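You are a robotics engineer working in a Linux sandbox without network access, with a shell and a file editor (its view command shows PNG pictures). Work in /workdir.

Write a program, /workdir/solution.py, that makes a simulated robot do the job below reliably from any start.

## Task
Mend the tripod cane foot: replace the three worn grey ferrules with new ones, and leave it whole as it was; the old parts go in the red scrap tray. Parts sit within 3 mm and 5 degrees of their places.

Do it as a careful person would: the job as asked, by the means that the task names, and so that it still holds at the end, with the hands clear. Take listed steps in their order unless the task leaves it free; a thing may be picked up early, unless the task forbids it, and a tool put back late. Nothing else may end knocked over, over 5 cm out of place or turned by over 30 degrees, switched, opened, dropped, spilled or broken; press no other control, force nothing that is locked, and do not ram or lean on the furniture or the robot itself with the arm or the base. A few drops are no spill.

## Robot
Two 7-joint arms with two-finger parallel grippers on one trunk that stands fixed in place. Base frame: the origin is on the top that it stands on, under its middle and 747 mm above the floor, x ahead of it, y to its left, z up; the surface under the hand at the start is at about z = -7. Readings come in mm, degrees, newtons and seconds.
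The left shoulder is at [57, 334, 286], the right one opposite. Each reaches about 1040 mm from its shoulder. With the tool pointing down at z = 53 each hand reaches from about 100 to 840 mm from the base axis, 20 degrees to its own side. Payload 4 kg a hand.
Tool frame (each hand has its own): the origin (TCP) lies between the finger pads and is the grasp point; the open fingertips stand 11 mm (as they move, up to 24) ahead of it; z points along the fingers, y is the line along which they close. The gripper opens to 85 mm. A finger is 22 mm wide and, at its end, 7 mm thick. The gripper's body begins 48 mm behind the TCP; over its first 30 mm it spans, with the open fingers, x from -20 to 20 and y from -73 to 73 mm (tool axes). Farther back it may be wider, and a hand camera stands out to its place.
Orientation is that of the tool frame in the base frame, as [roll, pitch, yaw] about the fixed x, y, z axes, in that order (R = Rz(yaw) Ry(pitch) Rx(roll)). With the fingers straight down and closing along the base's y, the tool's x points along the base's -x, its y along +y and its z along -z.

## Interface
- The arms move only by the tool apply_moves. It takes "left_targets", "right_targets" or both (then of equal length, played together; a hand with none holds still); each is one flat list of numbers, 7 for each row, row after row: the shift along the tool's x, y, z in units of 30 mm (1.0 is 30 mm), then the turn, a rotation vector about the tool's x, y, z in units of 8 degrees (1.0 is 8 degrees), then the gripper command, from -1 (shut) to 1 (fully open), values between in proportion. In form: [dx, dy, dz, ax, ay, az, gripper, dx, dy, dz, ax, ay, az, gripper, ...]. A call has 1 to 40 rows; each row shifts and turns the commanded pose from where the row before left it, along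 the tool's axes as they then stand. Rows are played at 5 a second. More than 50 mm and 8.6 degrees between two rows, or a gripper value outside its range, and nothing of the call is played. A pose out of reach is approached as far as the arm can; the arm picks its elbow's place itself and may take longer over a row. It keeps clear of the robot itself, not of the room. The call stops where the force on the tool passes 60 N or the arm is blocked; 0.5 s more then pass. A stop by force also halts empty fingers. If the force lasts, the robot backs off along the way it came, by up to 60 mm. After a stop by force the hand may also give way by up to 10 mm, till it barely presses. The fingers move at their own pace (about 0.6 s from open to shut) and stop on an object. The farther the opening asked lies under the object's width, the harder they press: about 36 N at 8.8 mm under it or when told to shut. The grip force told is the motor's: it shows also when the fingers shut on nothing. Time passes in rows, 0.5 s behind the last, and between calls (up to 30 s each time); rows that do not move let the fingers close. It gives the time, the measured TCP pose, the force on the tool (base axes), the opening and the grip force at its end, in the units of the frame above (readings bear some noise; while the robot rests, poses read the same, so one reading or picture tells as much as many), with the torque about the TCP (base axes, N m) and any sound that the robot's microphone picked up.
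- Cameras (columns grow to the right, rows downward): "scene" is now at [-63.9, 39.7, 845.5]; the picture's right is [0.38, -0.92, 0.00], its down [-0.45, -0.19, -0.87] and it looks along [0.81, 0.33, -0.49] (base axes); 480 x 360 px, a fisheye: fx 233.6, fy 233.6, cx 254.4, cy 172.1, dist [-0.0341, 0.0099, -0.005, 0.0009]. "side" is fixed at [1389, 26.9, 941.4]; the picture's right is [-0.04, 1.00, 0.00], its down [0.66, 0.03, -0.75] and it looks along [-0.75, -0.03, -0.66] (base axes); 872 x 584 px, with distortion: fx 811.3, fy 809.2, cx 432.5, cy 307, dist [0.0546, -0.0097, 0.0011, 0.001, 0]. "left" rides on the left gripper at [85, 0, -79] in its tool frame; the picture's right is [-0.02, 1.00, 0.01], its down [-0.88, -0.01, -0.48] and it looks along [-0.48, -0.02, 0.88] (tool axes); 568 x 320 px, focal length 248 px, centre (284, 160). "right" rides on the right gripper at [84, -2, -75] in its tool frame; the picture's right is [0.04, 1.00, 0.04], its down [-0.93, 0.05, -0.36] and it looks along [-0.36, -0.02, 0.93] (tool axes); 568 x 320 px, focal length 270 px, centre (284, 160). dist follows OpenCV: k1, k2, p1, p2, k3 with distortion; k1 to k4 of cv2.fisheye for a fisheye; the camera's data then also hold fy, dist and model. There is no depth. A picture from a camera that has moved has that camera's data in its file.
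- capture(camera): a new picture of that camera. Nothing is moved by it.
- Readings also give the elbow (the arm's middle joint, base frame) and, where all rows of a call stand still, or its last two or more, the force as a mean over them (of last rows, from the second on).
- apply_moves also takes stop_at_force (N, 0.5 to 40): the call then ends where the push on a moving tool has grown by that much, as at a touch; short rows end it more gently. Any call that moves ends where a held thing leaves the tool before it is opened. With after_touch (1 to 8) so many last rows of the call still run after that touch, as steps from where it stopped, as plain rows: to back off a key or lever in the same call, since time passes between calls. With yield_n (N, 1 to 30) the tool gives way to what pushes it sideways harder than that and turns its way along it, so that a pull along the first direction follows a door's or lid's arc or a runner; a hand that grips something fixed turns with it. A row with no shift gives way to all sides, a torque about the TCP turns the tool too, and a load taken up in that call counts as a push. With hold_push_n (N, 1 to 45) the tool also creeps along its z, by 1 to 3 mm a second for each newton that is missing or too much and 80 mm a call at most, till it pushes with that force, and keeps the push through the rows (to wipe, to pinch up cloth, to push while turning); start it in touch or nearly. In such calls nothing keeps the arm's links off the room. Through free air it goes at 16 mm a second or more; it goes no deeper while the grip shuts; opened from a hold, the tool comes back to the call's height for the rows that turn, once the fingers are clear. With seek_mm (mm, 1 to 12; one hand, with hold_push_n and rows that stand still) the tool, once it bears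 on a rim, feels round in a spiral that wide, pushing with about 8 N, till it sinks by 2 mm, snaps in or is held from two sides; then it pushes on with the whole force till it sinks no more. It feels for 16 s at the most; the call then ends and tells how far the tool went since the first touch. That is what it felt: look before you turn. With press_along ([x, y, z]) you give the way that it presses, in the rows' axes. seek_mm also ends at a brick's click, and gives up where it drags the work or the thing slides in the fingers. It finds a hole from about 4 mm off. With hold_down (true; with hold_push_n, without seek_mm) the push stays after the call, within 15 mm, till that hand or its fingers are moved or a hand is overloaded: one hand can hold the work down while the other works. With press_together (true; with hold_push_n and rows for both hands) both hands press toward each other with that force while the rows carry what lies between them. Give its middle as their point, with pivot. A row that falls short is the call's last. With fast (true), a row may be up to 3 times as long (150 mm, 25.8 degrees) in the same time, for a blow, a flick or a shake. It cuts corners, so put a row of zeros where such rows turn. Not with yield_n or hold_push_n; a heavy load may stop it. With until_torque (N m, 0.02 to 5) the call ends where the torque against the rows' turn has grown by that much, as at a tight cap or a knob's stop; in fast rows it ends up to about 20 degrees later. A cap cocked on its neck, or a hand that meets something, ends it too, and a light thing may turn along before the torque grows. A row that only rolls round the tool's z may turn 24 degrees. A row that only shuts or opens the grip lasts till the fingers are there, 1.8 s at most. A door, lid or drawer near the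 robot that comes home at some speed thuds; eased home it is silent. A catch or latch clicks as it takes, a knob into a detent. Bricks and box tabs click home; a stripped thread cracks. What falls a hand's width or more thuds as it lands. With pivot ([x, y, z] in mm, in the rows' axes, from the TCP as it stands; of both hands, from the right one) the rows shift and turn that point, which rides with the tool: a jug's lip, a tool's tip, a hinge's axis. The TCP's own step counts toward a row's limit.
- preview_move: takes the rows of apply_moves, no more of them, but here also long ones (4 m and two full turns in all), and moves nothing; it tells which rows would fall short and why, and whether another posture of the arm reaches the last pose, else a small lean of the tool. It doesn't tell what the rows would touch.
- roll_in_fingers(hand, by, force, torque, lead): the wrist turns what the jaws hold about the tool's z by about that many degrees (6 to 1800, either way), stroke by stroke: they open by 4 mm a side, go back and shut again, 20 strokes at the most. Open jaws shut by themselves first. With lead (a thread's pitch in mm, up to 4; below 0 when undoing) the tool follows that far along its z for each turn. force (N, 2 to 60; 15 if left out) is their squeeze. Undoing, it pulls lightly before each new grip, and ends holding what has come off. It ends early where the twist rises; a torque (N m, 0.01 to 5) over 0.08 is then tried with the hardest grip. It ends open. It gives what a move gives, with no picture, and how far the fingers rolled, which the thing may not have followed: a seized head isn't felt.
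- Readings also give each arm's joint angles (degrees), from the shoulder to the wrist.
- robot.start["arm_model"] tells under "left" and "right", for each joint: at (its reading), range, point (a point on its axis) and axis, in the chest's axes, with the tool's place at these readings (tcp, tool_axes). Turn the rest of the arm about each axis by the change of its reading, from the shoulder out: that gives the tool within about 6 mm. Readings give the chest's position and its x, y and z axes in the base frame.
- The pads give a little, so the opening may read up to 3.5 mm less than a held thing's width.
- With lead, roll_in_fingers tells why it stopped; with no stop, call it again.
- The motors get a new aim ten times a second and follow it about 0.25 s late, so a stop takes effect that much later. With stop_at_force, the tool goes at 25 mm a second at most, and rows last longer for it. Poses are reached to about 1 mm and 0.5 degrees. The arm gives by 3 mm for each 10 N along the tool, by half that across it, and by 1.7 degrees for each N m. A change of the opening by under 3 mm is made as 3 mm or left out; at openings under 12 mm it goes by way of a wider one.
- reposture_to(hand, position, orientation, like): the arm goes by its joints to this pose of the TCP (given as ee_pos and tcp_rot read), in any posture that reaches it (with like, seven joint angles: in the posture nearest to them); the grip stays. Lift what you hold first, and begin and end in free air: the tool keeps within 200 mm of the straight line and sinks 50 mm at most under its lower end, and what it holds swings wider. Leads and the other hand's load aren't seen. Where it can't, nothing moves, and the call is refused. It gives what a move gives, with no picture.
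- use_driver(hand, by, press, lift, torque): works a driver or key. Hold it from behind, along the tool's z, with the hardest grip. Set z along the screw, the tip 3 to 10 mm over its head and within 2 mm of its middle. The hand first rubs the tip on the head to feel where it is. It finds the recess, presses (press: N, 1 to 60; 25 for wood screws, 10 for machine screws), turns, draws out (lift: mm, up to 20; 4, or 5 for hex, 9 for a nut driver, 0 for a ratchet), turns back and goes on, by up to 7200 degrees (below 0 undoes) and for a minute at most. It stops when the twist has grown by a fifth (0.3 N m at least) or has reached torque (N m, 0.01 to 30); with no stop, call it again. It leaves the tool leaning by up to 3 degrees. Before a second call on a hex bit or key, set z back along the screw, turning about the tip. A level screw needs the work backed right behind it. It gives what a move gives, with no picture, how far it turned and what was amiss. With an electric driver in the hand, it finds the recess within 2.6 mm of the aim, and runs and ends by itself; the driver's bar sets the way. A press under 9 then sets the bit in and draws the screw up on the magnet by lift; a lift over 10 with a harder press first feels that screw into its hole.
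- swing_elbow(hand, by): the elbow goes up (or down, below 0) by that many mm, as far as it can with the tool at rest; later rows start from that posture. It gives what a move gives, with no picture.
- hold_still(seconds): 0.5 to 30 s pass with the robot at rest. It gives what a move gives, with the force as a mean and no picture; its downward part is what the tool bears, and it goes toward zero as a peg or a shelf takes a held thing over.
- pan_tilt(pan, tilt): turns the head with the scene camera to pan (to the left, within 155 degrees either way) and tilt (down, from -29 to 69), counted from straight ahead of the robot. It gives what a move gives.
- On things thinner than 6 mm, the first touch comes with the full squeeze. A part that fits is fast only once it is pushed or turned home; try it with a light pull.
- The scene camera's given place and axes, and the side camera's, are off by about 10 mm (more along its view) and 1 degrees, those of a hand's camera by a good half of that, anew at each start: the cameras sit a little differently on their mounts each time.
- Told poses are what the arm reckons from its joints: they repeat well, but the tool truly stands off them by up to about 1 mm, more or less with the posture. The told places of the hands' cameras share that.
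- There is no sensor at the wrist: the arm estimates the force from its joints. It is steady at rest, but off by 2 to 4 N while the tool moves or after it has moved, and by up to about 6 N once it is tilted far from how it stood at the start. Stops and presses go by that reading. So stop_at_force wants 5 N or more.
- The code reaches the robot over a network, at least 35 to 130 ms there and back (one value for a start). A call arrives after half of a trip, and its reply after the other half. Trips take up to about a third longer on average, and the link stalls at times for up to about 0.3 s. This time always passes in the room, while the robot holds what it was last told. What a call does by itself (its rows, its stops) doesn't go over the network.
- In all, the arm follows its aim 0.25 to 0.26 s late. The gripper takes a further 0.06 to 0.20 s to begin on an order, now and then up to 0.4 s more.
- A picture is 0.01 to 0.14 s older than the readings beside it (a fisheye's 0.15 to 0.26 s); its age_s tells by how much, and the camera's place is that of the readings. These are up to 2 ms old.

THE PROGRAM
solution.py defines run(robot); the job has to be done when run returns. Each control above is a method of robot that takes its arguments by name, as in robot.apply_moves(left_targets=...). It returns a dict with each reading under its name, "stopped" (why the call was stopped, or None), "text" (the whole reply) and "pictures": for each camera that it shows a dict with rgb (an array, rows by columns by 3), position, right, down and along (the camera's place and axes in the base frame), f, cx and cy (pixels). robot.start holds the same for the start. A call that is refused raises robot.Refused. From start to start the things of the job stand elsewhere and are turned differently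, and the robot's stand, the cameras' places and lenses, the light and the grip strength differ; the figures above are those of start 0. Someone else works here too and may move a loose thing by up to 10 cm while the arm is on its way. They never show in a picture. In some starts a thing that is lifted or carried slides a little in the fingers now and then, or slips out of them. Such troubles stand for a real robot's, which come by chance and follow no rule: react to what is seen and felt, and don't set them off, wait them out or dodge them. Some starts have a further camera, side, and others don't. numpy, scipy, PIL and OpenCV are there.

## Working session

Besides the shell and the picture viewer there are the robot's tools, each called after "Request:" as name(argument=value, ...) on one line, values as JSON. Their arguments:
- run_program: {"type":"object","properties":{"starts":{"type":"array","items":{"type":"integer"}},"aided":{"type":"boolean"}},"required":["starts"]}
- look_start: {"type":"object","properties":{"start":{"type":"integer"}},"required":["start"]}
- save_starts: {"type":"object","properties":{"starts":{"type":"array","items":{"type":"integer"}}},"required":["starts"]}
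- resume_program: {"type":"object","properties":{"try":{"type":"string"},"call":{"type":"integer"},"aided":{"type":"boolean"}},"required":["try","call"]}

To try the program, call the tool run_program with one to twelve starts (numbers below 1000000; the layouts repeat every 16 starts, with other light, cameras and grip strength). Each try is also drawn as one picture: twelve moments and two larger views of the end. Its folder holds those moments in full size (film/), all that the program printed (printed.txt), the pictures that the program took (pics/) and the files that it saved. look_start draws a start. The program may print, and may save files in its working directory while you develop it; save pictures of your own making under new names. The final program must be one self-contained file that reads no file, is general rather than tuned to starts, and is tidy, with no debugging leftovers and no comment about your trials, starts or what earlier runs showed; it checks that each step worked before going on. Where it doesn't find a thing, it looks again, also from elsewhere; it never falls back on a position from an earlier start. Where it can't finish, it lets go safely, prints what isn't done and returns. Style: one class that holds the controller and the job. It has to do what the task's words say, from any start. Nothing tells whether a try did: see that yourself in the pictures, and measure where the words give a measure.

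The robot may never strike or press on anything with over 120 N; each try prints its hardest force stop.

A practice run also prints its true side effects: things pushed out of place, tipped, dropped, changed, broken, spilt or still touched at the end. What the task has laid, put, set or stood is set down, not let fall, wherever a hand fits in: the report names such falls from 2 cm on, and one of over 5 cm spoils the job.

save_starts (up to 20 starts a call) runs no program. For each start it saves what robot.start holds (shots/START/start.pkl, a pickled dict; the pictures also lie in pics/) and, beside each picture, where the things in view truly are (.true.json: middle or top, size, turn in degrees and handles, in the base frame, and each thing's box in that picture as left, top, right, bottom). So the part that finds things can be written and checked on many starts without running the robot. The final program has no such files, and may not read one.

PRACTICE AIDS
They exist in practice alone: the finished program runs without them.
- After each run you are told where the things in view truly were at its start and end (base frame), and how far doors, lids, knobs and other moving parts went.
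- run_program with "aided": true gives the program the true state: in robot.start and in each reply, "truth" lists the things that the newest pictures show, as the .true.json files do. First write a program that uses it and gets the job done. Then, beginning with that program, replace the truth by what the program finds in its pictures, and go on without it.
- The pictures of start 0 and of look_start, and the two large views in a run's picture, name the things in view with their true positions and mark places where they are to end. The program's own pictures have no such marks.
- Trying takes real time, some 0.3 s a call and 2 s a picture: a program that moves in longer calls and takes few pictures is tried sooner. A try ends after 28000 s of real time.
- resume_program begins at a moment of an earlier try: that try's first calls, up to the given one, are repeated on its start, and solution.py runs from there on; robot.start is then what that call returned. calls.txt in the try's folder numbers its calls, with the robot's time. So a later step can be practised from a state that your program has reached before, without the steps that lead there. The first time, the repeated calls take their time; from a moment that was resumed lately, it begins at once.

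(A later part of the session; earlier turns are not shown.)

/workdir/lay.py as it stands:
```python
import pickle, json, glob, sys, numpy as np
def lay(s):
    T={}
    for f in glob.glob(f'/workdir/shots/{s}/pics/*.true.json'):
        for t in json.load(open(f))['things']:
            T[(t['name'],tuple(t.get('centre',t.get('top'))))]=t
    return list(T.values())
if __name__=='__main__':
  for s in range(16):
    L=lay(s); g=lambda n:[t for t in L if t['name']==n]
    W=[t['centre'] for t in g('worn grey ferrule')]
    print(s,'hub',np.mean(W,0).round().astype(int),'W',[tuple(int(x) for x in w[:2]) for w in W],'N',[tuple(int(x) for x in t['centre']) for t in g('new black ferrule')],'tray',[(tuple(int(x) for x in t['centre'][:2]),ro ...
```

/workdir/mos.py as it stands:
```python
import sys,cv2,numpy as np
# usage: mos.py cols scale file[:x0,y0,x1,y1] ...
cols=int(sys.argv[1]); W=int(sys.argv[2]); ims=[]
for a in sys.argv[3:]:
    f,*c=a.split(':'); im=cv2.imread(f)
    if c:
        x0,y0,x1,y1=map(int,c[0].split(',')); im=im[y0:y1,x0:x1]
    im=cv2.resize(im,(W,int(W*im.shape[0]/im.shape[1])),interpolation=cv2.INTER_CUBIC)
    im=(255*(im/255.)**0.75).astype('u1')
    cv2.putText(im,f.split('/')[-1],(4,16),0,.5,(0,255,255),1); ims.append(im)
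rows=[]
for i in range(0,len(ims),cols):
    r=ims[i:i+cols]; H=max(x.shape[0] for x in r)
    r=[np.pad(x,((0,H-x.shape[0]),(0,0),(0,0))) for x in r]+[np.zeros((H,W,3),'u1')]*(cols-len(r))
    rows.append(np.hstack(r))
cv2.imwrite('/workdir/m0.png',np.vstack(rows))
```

View /workdir/m0.png

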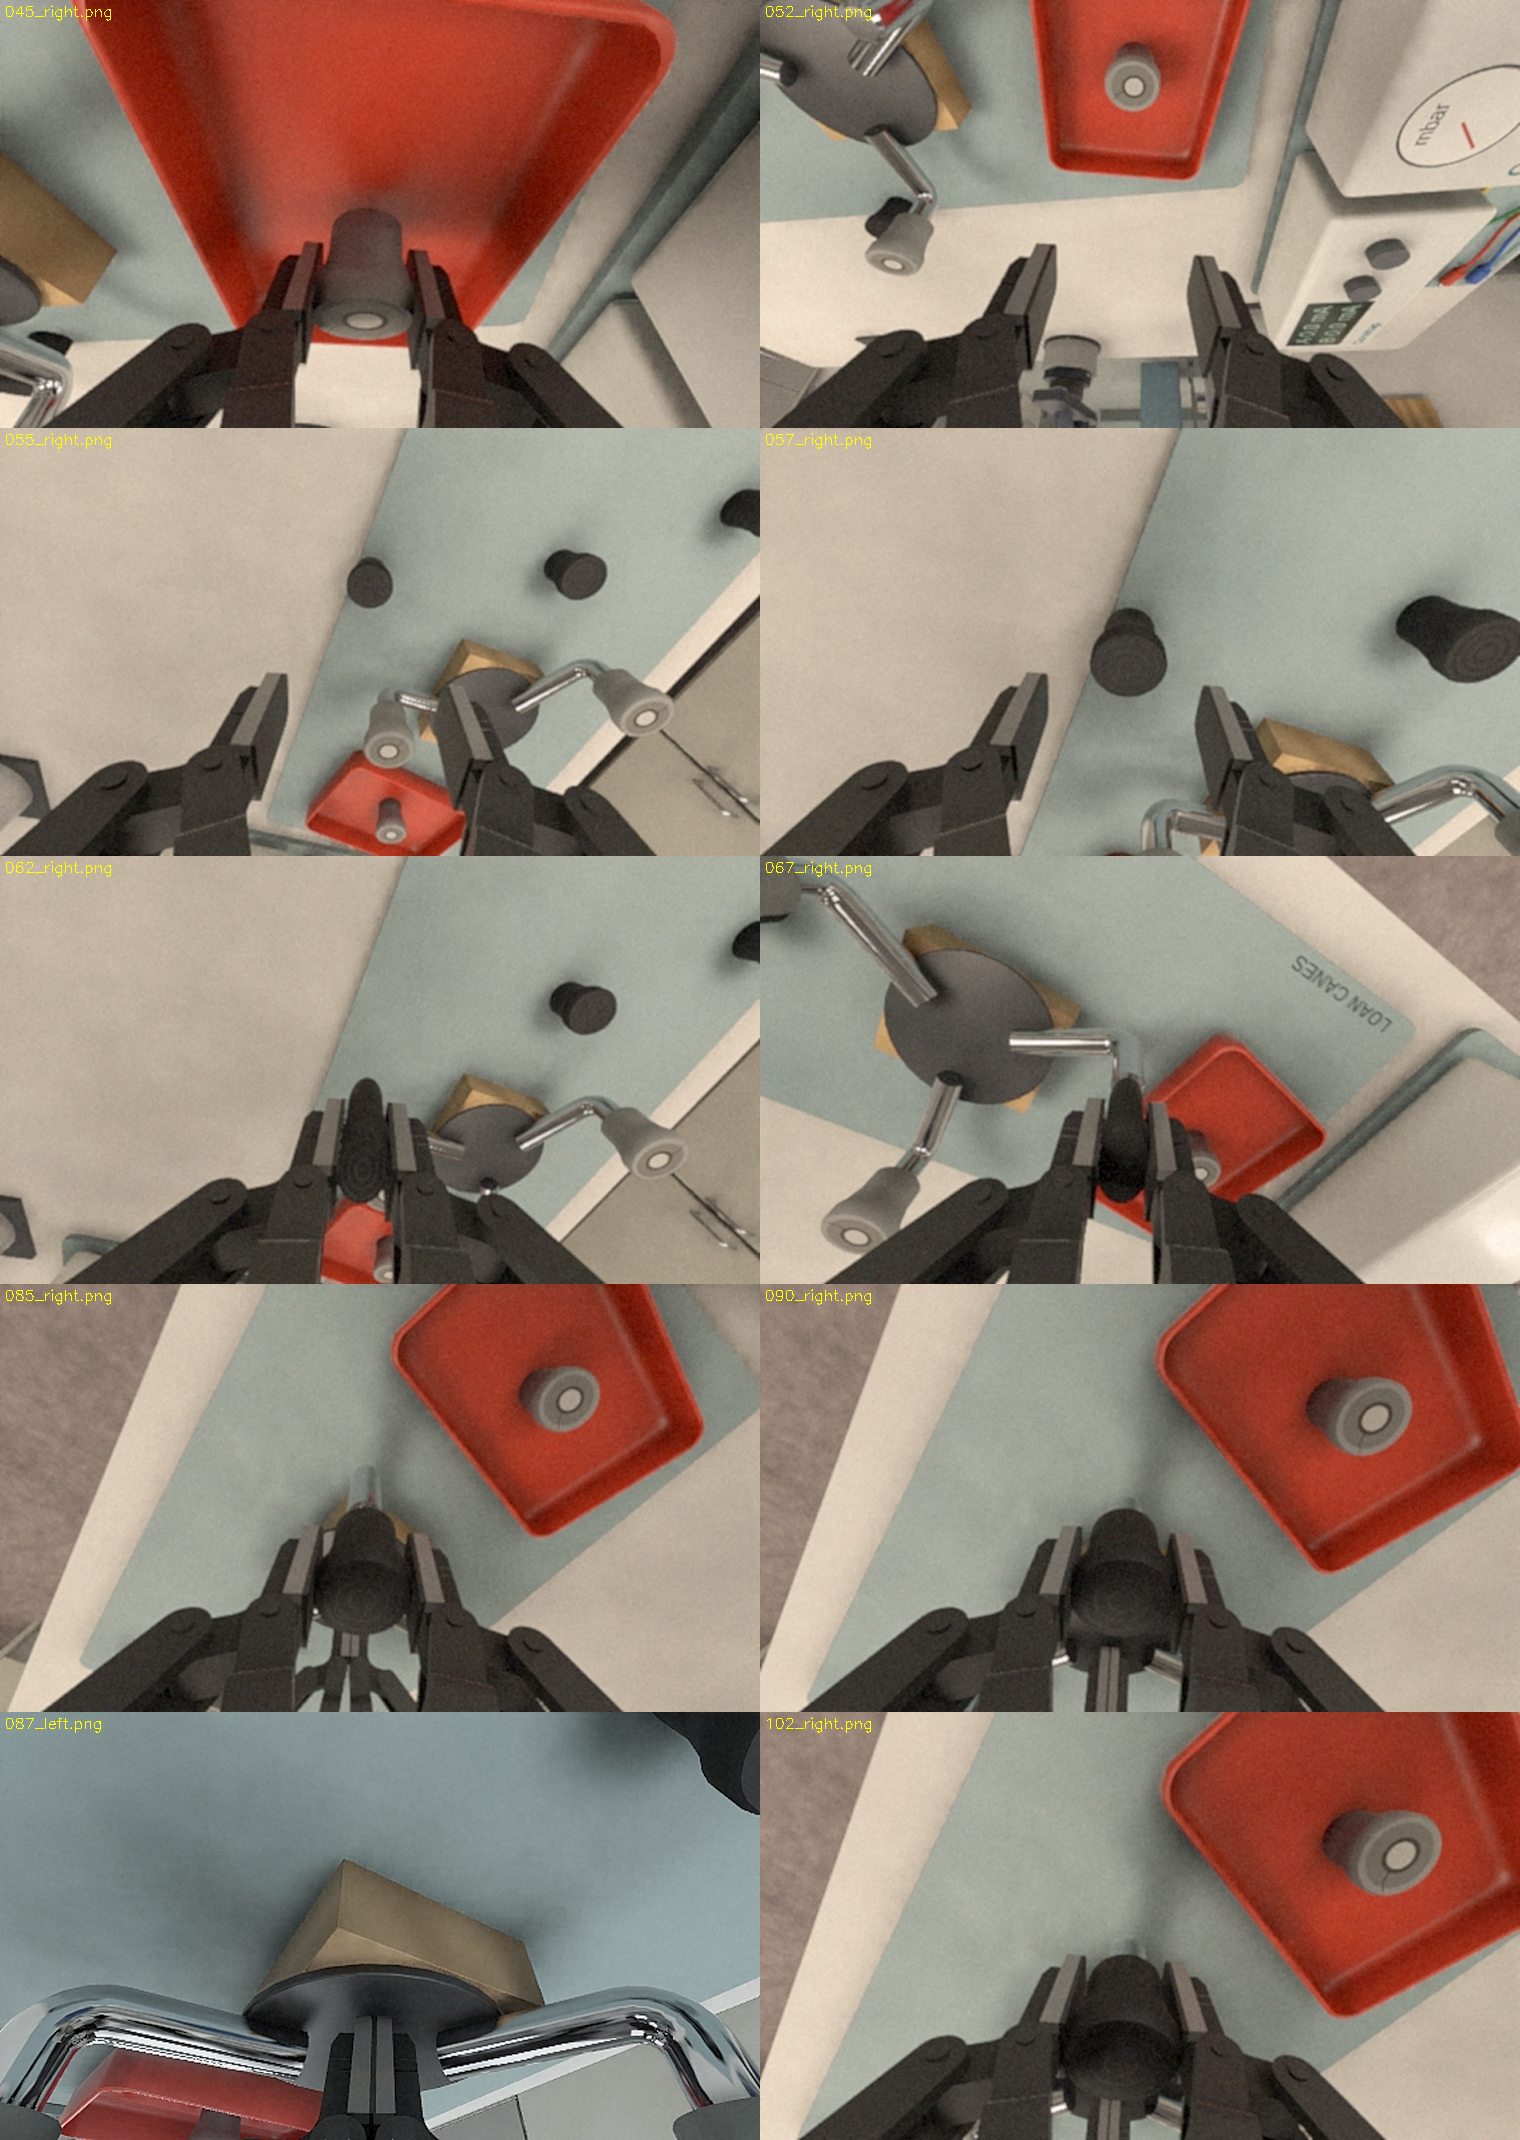

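```bash
cd /workdir && cut -c1-170 runs/011*/printed.txt | grep -v '^   ' | head -32; echo; cut -c1-190 runs/012*/printed.txt | grep -v '^   '; echo; grep -v '^\[' runs/009*/printed.txt | cut -c1-190 | tail -22
```

```text
w36 right t 73.7 [417.0, 30.0, 36.8] [179.8, 0.1, 100.3] F [-0.2, -1.5, 1.0] T [0.08, 0.07, 0.1] w 36.4 0.0  
w32 right t 75.3 [417.1, 30.0, 37.1] [179.8, 0.0, 100.3] F [-0.2, -1.5, 1.1] T [0.08, 0.05, 0.1] w 31.2 3.0  
w28 right t 76.8 [417.1, 30.0, 37.2] [179.8, 0.0, 100.3] F [-0.2, -1.6, 1.7] T [0.09, 0.05, 0.1] w 28.8 4.9  
w24 right t 78.7 [417.1, 30.0, 36.8] [179.8, 0.1, 100.3] F [-0.2, -1.7, 1.8] T [0.11, 0.11, 0.26] w 25.2 12.4  
w40 right t 80.3 [417.1, 30.0, 36.8] [179.8, 0.1, 100.3] F [0.0, -1.7, 1.4] T [0.11, 0.12, 0.27] w 40.0 0.0  
w31 right t 81.8 [417.1, 30.0, 37.0] [179.8, 0.1, 100.3] F [-0.1, -1.7, 2.0] T [0.11, 0.12, 0.26] w 31.6 1.9  
go right t 83.3 [417.1, 29.3, 177.7] [179.7, -0.2, 100.3] F [-0.7, -0.9, -1.9] T [-0.09, -0.07, 0.0] w 31.6 2.1  
go right t 88.4 [587.9, -145.2, 171.1] [179.9, 0.2, -65.4] F [-1.2, 0.4, 0.4] T [-0.19, -0.19, -0.03] w 31.6 2.1  
go right t 89.2 [588.0, -145.5, 146.3] [-179.8, -0.5, -64.7] F [-0.1, -0.3, 2.4] T [-0.05, 0.03, 0.06] w 31.6 2.1  
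go left t 90.3 [450.3, 250.8, 249.9] [179.9, 0.1, -29.9] F [-1.3, -0.6, -1.2] T [0.02, -0.28, 0.14] w 0.0 68.7  
go left t 94.9 [535.1, -33.8, 170.2] [-179.8, 20.0, 115.1] F [-0.5, -0.2, -2.0] T [-0.1, -0.05, -0.11] w 0.0 68.3  
go left t 96.5 [536.3, -32.6, 70.8] [179.7, 20.0, 114.7] F [-0.1, -0.9, -0.6] T [0.05, 0.0, 0.07] w 0.0 68.6  
touch left t 98.6 [535.9, -32.9, 63.8] [179.8, 20.0, 114.7] F [-0.7, -0.9, -1.0] T [0.12, -0.03, 0.13] w 0.0 76.7 stopped in row 7 (left hand): the force on the tool chan
hold left t 99.8 [536.7, -33.7, 63.4] [179.7, 20.2, 114.7] F [-7.9, 4.5, 20.4] T [0.32, 0.17, 0.18] w 0.0 76.7  
hold left t 101.0 [536.6, -33.6, 63.3] [179.4, 20.6, 114.6] F [-8.1, 5.0, 28.5] T [0.34, 0.2, 0.14] w 0.0 76.6  
hold left t 102.4 [536.4, -33.6, 63.3] [179.1, 20.9, 114.5] F [-6.2, 3.9, 31.9] T [0.32, 0.05, 0.14] w 0.0 76.7  
hold left t 103.6 [536.3, -33.5, 63.3] [179.0, 21.3, 114.4] F [-4.4, 1.0, 32.0] T [0.21, 0.02, 0.11] w 0.0 76.2  
touch right t 108.6 [588.2, -145.5, 108.4] [-179.7, -0.5, -64.7] F [0.9, 0.0, 4.9] T [-0.17, 0.11, 0.07] w 34.0 15.3  
push right t 110.2 [588.4, -145.0, 108.3] [-179.8, -0.6, -64.7] F [-0.1, -0.6, 9.4] T [-0.2, 0.17, 0.07] w 34.0 15.1  
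push right t 111.4 [588.9, -144.6, 108.0] [-179.5, -0.6, -64.7] F [0.1, -0.1, 13.8] T [-0.16, 0.14, 0.06] w 34.0 15.0  
push right t 112.6 [589.0, -144.8, 106.8] [-179.4, -0.6, -64.7] F [-1.4, -1.1, 17.7] T [-0.11, 0.09, 0.15] w 34.0 16.1  
push right t 114.0 [589.2, -144.8, 104.1] [-179.4, -0.6, -64.7] F [-2.0, -1.7, 16.8] T [-0.07, 0.09, 0.14] w 34.0 15.9  
push right t 115.3 [589.3, -144.8, 100.9] [-179.4, -0.6, -64.7] F [-2.4, -1.5, 17.1] T [-0.02, 0.09, 0.16] w 33.5 15.6  
push right t 116.5 [589.3, -144.9, 97.6] [-179.4, -0.6, -64.7] F [-2.0, -1.6, 16.3] T [0.03, 0.22, 0.07] w 33.5 14.8  
push right t 118.9 [589.4, -145.0, 94.6] [-179.4, -0.5, -64.6] F [-1.9, -1.7, 18.9] T [-0.03, 0.21, 0.23] w 34.8 24.8  

go right t 110.2 [588.2, -145.0, 108.3] [-179.7, -0.6, -64.7] F [0.6, 0.0, 4.8] T [-0.18, 0.12, 0.06] w 34.0 76.5  
push right t 111.6 [588.5, -144.9, 108.2] [-179.7, -0.6, -64.7] F [-0.2, 0.0, 9.5] T [-0.19, 0.19, 0.07] w 34.0 76.6  
push right t 112.8 [588.5, -144.8, 108.2] [-179.6, -0.8, -64.7] F [-0.1, -1.3, 14.3] T [-0.24, 0.21, 0.07] w 34.0 76.5  
push right t 114.1 [588.6, -144.9, 108.1] [-179.6, -0.7, -64.7] F [-1.3, -0.9, 18.9] T [-0.24, 0.27, 0.08] w 34.0 77.3  
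push right t 115.5 [588.7, -144.9, 108.0] [-179.6, -0.7, -64.7] F [-2.9, -1.7, 23.7] T [-0.25, 0.3, 0.08] w 34.0 77.0  
push right t 116.7 [588.8, -144.9, 107.9] [-179.5, -0.8, -64.7] F [-4.3, -2.4, 29.0] T [-0.25, 0.33, 0.07] w 34.0 76.8  
push right t 117.9 [589.1, -144.9, 107.8] [-179.4, -0.8, -64.6] F [-5.8, -3.7, 34.0] T [-0.26, 0.31, 0.09] w 34.0 77.1  
push right t 119.3 [589.0, -145.1, 106.7] [-179.7, -0.8, -64.6] F [-6.3, -4.9, 36.1] T [-0.21, 0.58, 0.14] w 34.0 77.4  ['heard: snap']
push right t 120.5 [589.4, -145.0, 106.6] [-179.5, -0.8, -64.6] F [-8.4, -5.0, 42.7] T [-0.19, 0.43, 0.16] w 34.0 77.0  
push right t 121.8 [589.9, -144.7, 106.3] [-179.2, -0.8, -64.6] F [-8.9, -5.5, 48.0] T [-0.2, 0.33, 0.11] w 34.0 77.0  
push right t 123.1 [590.5, -144.4, 106.4] [-179.0, -0.7, -64.6] F [-8.5, -5.5, 49.2] T [-0.27, 0.49, 0.17] w 34.0 77.1  
push right t 124.3 [591.2, -144.3, 106.1] [-178.6, -0.7, -64.6] F [-9.2, -6.9, 55.2] T [-0.18, 0.32, 0.22] w 34.0 77.4  
[{'name': 'new black ferrule', 'centre': [591.0, -144.0, 92.0], 'size': [34.0, 34.0, 37.0], 'yaw': 68.0, 'tilt': 0, 'foot_top_z': [73.0, 110.0]}, {'name': 'worn grey ferrule', 'centre': [601
ease right t 126.0 [591.1, -143.9, 106.5] [-178.4, -1.0, -64.7] F [5.1, 2.7, 18.1] T [-0.3, -0.22, 0.13] w 34.0 76.4  
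ease right t 127.4 [591.0, -144.0, 106.5] [-178.4, -0.8, -64.7] F [6.1, 3.0, 7.3] T [-0.1, -0.25, 0.15] w 34.0 76.3  
ease right t 128.9 [591.0, -144.0, 106.5] [-178.6, -0.7, -64.7] F [1.1, 2.1, 4.1] T [0.14, -0.6, 0.2] w 34.0 75.7  
ease right t 130.3 [590.6, -144.1, 106.4] [-178.6, -0.6, -64.7] F [5.2, 4.3, -9.8] T [0.01, -0.7, 0.07] w 34.0 75.6  
ease right t 131.8 [590.5, -144.0, 106.5] [-178.7, -0.7, -64.7] F [1.6, -0.5, -10.1] T [0.3, -0.63, -0.04] w 34.0 75.9  
ease right t 133.2 [590.7, -143.6, 107.1] [-178.8, -0.9, -64.6] F [0.8, 0.2, -10.9] T [0.17, -0.57, 0.0] w 34.0 75.3  

go right t 25.8 [586.7, -143.2, 107.5] [-179.8, 19.8, -65.2] F [1.5, -0.1, 1.4] T [0.04, 0.25, 0.1] w 50.4 0.0  
swing right t 29.2 [586.5, -143.5, 107.1] [179.8, 20.0, -65.5] F [0.2, -0.5, -0.7] T [0.08, 0.1, 0.01] w 50.4 0.1  
go right t 30.8 [586.6, -143.3, 107.1] [179.7, 19.9, -65.6] F [1.0, -0.4, 0.0] T [0.07, 0.23, -0.08] w 33.5 87.2  
pull right t 32.1 [586.5, -143.4, 107.3] [179.7, 19.9, -65.6] F [0.5, 0.0, -3.1] T [-0.07, 0.09, -0.02] w 33.5 86.9  
     left t 32.1 [569.2, -105.7, 62.0] [-179.9, 35.4, 114.7] F [-0.5, 1.8, 1.0] T [-0.22, 0.08, -0.08] w 15.9 86.9  
pull right t 33.3 [586.1, -142.9, 108.2] [179.9, 19.6, -65.5] F [3.0, 1.7, -13.0] T [-0.08, 0.03, -0.03] w 33.5 86.5  
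     left t 33.3 [569.2, -105.3, 62.7] [179.9, 35.8, 114.7] F [-3.1, 4.4, 6.4] T [-0.36, -0.03, -0.02] w 15.9 86.6  
pull right t 34.5 [586.1, -142.8, 108.7] [-179.9, 19.5, -65.4] F [3.5, 3.1, -18.1] T [-0.07, -0.12, 0.0] w 33.5 86.8  
     left t 34.5 [569.4, -105.3, 63.1] [179.9, 36.0, 114.5] F [-3.5, 5.8, 10.9] T [-0.37, 0.07, -0.14] w 15.9 87.0  
pull right t 35.7 [586.3, -142.9, 109.1] [-179.8, 19.5, -65.4] F [3.9, 3.4, -21.6] T [-0.06, -0.29, -0.03] w 33.5 87.3  
     left t 35.7 [569.4, -105.3, 63.2] [179.8, 36.1, 114.3] F [-3.9, 6.5, 13.5] T [-0.56, 0.08, -0.21] w 15.9 86.8  
pull right t 37.0 [586.3, -143.1, 109.7] [-179.9, 19.4, -65.3] F [3.4, 3.4, -26.2] T [-0.1, -0.45, -0.09] w 33.5 86.9  
     left t 37.0 [569.4, -105.6, 63.9] [179.8, 36.3, 114.3] F [-5.2, 8.2, 18.1] T [-0.35, 0.29, -0.23] w 15.9 86.9  
pull right t 38.2 [586.3, -143.4, 110.4] [-180.0, 19.4, -65.4] F [4.8, 4.2, -28.1] T [-0.35, -0.38, 0.18] w 33.5 86.6  
     left t 38.2 [569.4, -106.5, 64.2] [179.7, 36.6, 114.1] F [-6.6, 8.0, 22.5] T [-0.29, 0.17, -0.28] w 15.9 86.8  
pull right t 39.4 [586.2, -143.4, 110.6] [-180.0, 19.5, -65.3] F [5.8, 3.9, -32.4] T [-0.3, -0.41, 0.21] w 33.5 86.6  
     left t 39.4 [569.4, -106.5, 64.3] [179.6, 36.7, 114.1] F [-8.1, 9.3, 25.8] T [-0.34, 0.14, -0.3] w 15.9 86.6  
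pull right t 40.7 [585.8, -144.0, 111.6] [179.9, 19.4, -65.4] F [6.3, 4.6, -36.4] T [-0.3, -0.48, 0.24] w 33.5 86.9  
     left t 40.7 [569.3, -107.2, 65.0] [179.5, 36.9, 113.8] F [-8.3, 9.2, 29.8] T [-0.47, 0.01, -0.49] w 15.9 86.6  
pull right t 41.9 [587.3, -143.2, 133.2] [179.9, 20.0, -65.4] F [-0.8, 0.4, 1.1] T [-0.03, -0.18, 0.04] w 33.5 86.8  ['heard: pop']
     left t 41.9 [570.8, -108.0, 59.3] [179.3, 36.5, 114.4] F [-5.1, 4.8, 26.3] T [-0.11, -0.11, 0.04] w 15.9 86.4  ['heard: pop']
      [('new ', [672.0, 155.0, 22.0], 0), ('new ', [564.0, 78.0, 22.0], 0), ('new ', [417.0, 30.0, 22.0], 0), ('worn', [586.0, -143.0, 118.0], 2), ('worn', [602.0, 18.0, 93.0], 1), ('worn', 
```

```bash
cd /workdir && python - <<'E'
import pickle,glob,numpy as np
from lay import lay
d=pickle.load(open(sorted(glob.glob('runs/012*/cap*right*'))[0],'rb'))
for t in d['truth']: print(t)
for s in range(16):
    L=lay(s); tr=[t for t in L if t['name']=='red scrap tray'][0]; o=[]
    for t in L:
        if t['name'] in('suction unit','muscle stimulator'):
            a=np.radians(t['yaw']); R=np.array([[np.cos(a),np.sin(a)],[-np.sin(a),np.cos(a)]]); q=R@(np.array(tr['centre'][:2])-t['centre'][:2])
            o.append(int(np.linalg.norm(np.maximum(abs(q)-np.array(t['size'][:2])/2,0))))
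    print(s,o,sorted({t['name'] for t in L}-{'scrap','red scrap tray','worn grey ferrule','new black ferrule','tripod cane foot','cane repair board'}))
E
```

```text
{'name': 'new black ferrule', 'centre': [672.0, 155.0, 22.0], 'size': [34.0, 34.0, 37.0], 'yaw': -28.0, 'tilt': 0, 'foot_top_z': [4.0, 41.0]}
{'name': 'new black ferrule', 'centre': [564.0, 78.0, 22.0], 'size': [34.0, 34.0, 37.0], 'yaw': 160.0, 'tilt': 0, 'foot_top_z': [4.0, 41.0]}
{'name': 'new black ferrule', 'centre': [588.0, -145.0, 93.0], 'size': [34.0, 34.0, 37.0], 'yaw': 68.0, 'tilt': 1, 'foot_top_z': [75.0, 112.0]}
{'name': 'worn grey ferrule', 'centre': [514.0, -236.0, 26.0], 'size': [34.0, 34.0, 37.0], 'yaw': 131.0, 'tilt': 0, 'foot_top_z': [8.0, 45.0]}
{'name': 'worn grey ferrule', 'centre': [602.0, 19.0, 92.0], 'size': [34.0, 34.0, 37.0], 'yaw': 85.0, 'tilt': 0, 'foot_top_z': [74.0, 111.0]}
{'name': 'worn grey ferrule', 'centre': [454.0, -51.0, 92.0], 'size': [34.0, 34.0, 37.0], 'yaw': 85.0, 'tilt': 0, 'foot_top_z': [74.0, 111.0]}
{'name': 'scrap', 'top': [515.0, -236.0, 8.0], 'size': [114.0, 164.0], 'yaw': -108.0}
{'name': 'tripod cane foot', 'centre': [524.0, -57.0, 53.0], 'size': [187.0, 163.0, 94.0], 'yaw': 85.0, 'tilt': 0, 'foot_top_z': [6.0, 100.0]}
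{'name': 'cane repair board', 'centre': [548.0, -58.0, 14.0], 'size': [540.0, 300.0, 40.0], 'yaw': 85.0, 'tilt': 0, 'foot_top_z': [-6.0, 34.0]}
{'name': 'red scrap tray', 'centre': [515.0, -236.0, 19.0], 'size': [120.0, 170.0, 30.0], 'yaw': -108.0, 'tilt': 0, 'foot_top_z': [4.0, 34.0]}
{'name': 'suction unit', 'centre': [548.0, -422.0, 52.0], 'size': [240.0, 110.0, 97.0], 'yaw': -5.0, 'tilt': 0, 'foot_top_z': [4.0, 101.0]}
{'name': 'muscle stimulator', 'centre': [289.0, -398.0, 52.0], 'size': [240.0, 110.0, 97.0], 'yaw': -5.0, 'tilt': 0, 'foot_top_z': [4.0, 101.0]}
{'name': 'green plug', 'centre': [621.0, -530.0, 11.0], 'size': [14.0, 14.0, 48.0], 'yaw': -85.0, 'tilt': 90, 'foot_top_z': [3.0, 18.0]}
{'name': 'electrotherapy board', 'centre': [410.0, -500.0, -1.0], 'size': [540.0, 300.0, 10.0], 'yaw': -5.0, 'tilt': 0, 'foot_top_z': [-6.0, 4.0]}
{'name': 'blue shorts', 'centre': [578.0, 383.0, 26.0], 'corners': [[532.0, 265.0, -5.0], [713.0, 399.0, -2.0], [641.0, 516.0, -1.0], [464.0, 457.0, 3.0]], 'top_z': 114.0, 'own_corners': [[628.0, 370.0, -5.0], [632.0, 489.0, -5.0], [526.0, 512.0, -1.0], [487.0, 366.0, -3.0]], 'lies_open': 0.19, 'neck': [567.0, 463.0, -5.0]}
{'name': 'yellow lead', 'centre': [406.0, -539.0, 6.0], 'corners': [[201.0, -510.0, 11.0], [613.0, -549.0, 11.0], [613.0, -549.0, 11.0], [201.0, -510.0, 11.0]], 'top_z': 11.0}
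0 [181, 117] ['blue shorts', 'muscle stimulator', 'suction unit']
1 [105, 133] ['black lead', 'electrotherapy board', 'green lead', 'muscle stimulator', 'suction unit', 'yellow lead']
2 [137, 163] ['blue shorts', 'muscle stimulator', 'suction unit']
3 [162, 122] ['blue shorts', 'muscle stimulator', 'suction unit']
4 [142, 166] ['blue shorts', 'muscle stimulator', 'suction unit']
5 [154] ['blue shorts', 'muscle stimulator']
6 [157, 120] ['blue shorts', 'electrotherapy board', 'green lead', 'muscle stimulator', 'suction unit', 'yellow lead']
7 [133, 155] ['blue shorts', 'muscle stimulator', 'suction unit']
8 [143, 104] ['blue shorts', 'muscle stimulator', 'suction unit']
9 [161, 124] ['blue shorts', 'muscle stimulator', 'suction unit']
10 [115, 148] ['blue shorts', 'electrotherapy board', 'green lead', 'muscle stimulator', 'suction unit', 'yellow lead']
11 [147, 127] ['blue shorts', 'electrotherapy board', 'green lead', 'muscle stimulator', 'suction unit', 'yellow lead']
12 [193, 122] ['blue shorts', 'green plug', 'muscle stimulator', 'suction unit']
13 [120, 142] ['blue shorts', 'electrotherapy board', 'green lead', 'muscle stimulator', 'suction unit']
14 [157, 129] ['blue shorts', 'muscle stimulator', 'suction unit']
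15 [121, 149] ['blue shorts', 'electrotherapy board', 'green lead', 'muscle stimulator', 'suction unit']
```

```bash
cd /workdir && python mos.py 4 480 $(for s in 0 1 2 3 4 5 6 7 8 9 10 11 12 13 14 15; do if [ -f shots/$s/pics/000_side.png ]; then echo shots/$s/pics/000_side.png; else echo shots/$s/pics/000_scene.png; fi; done)
```

```text
(no output)
```

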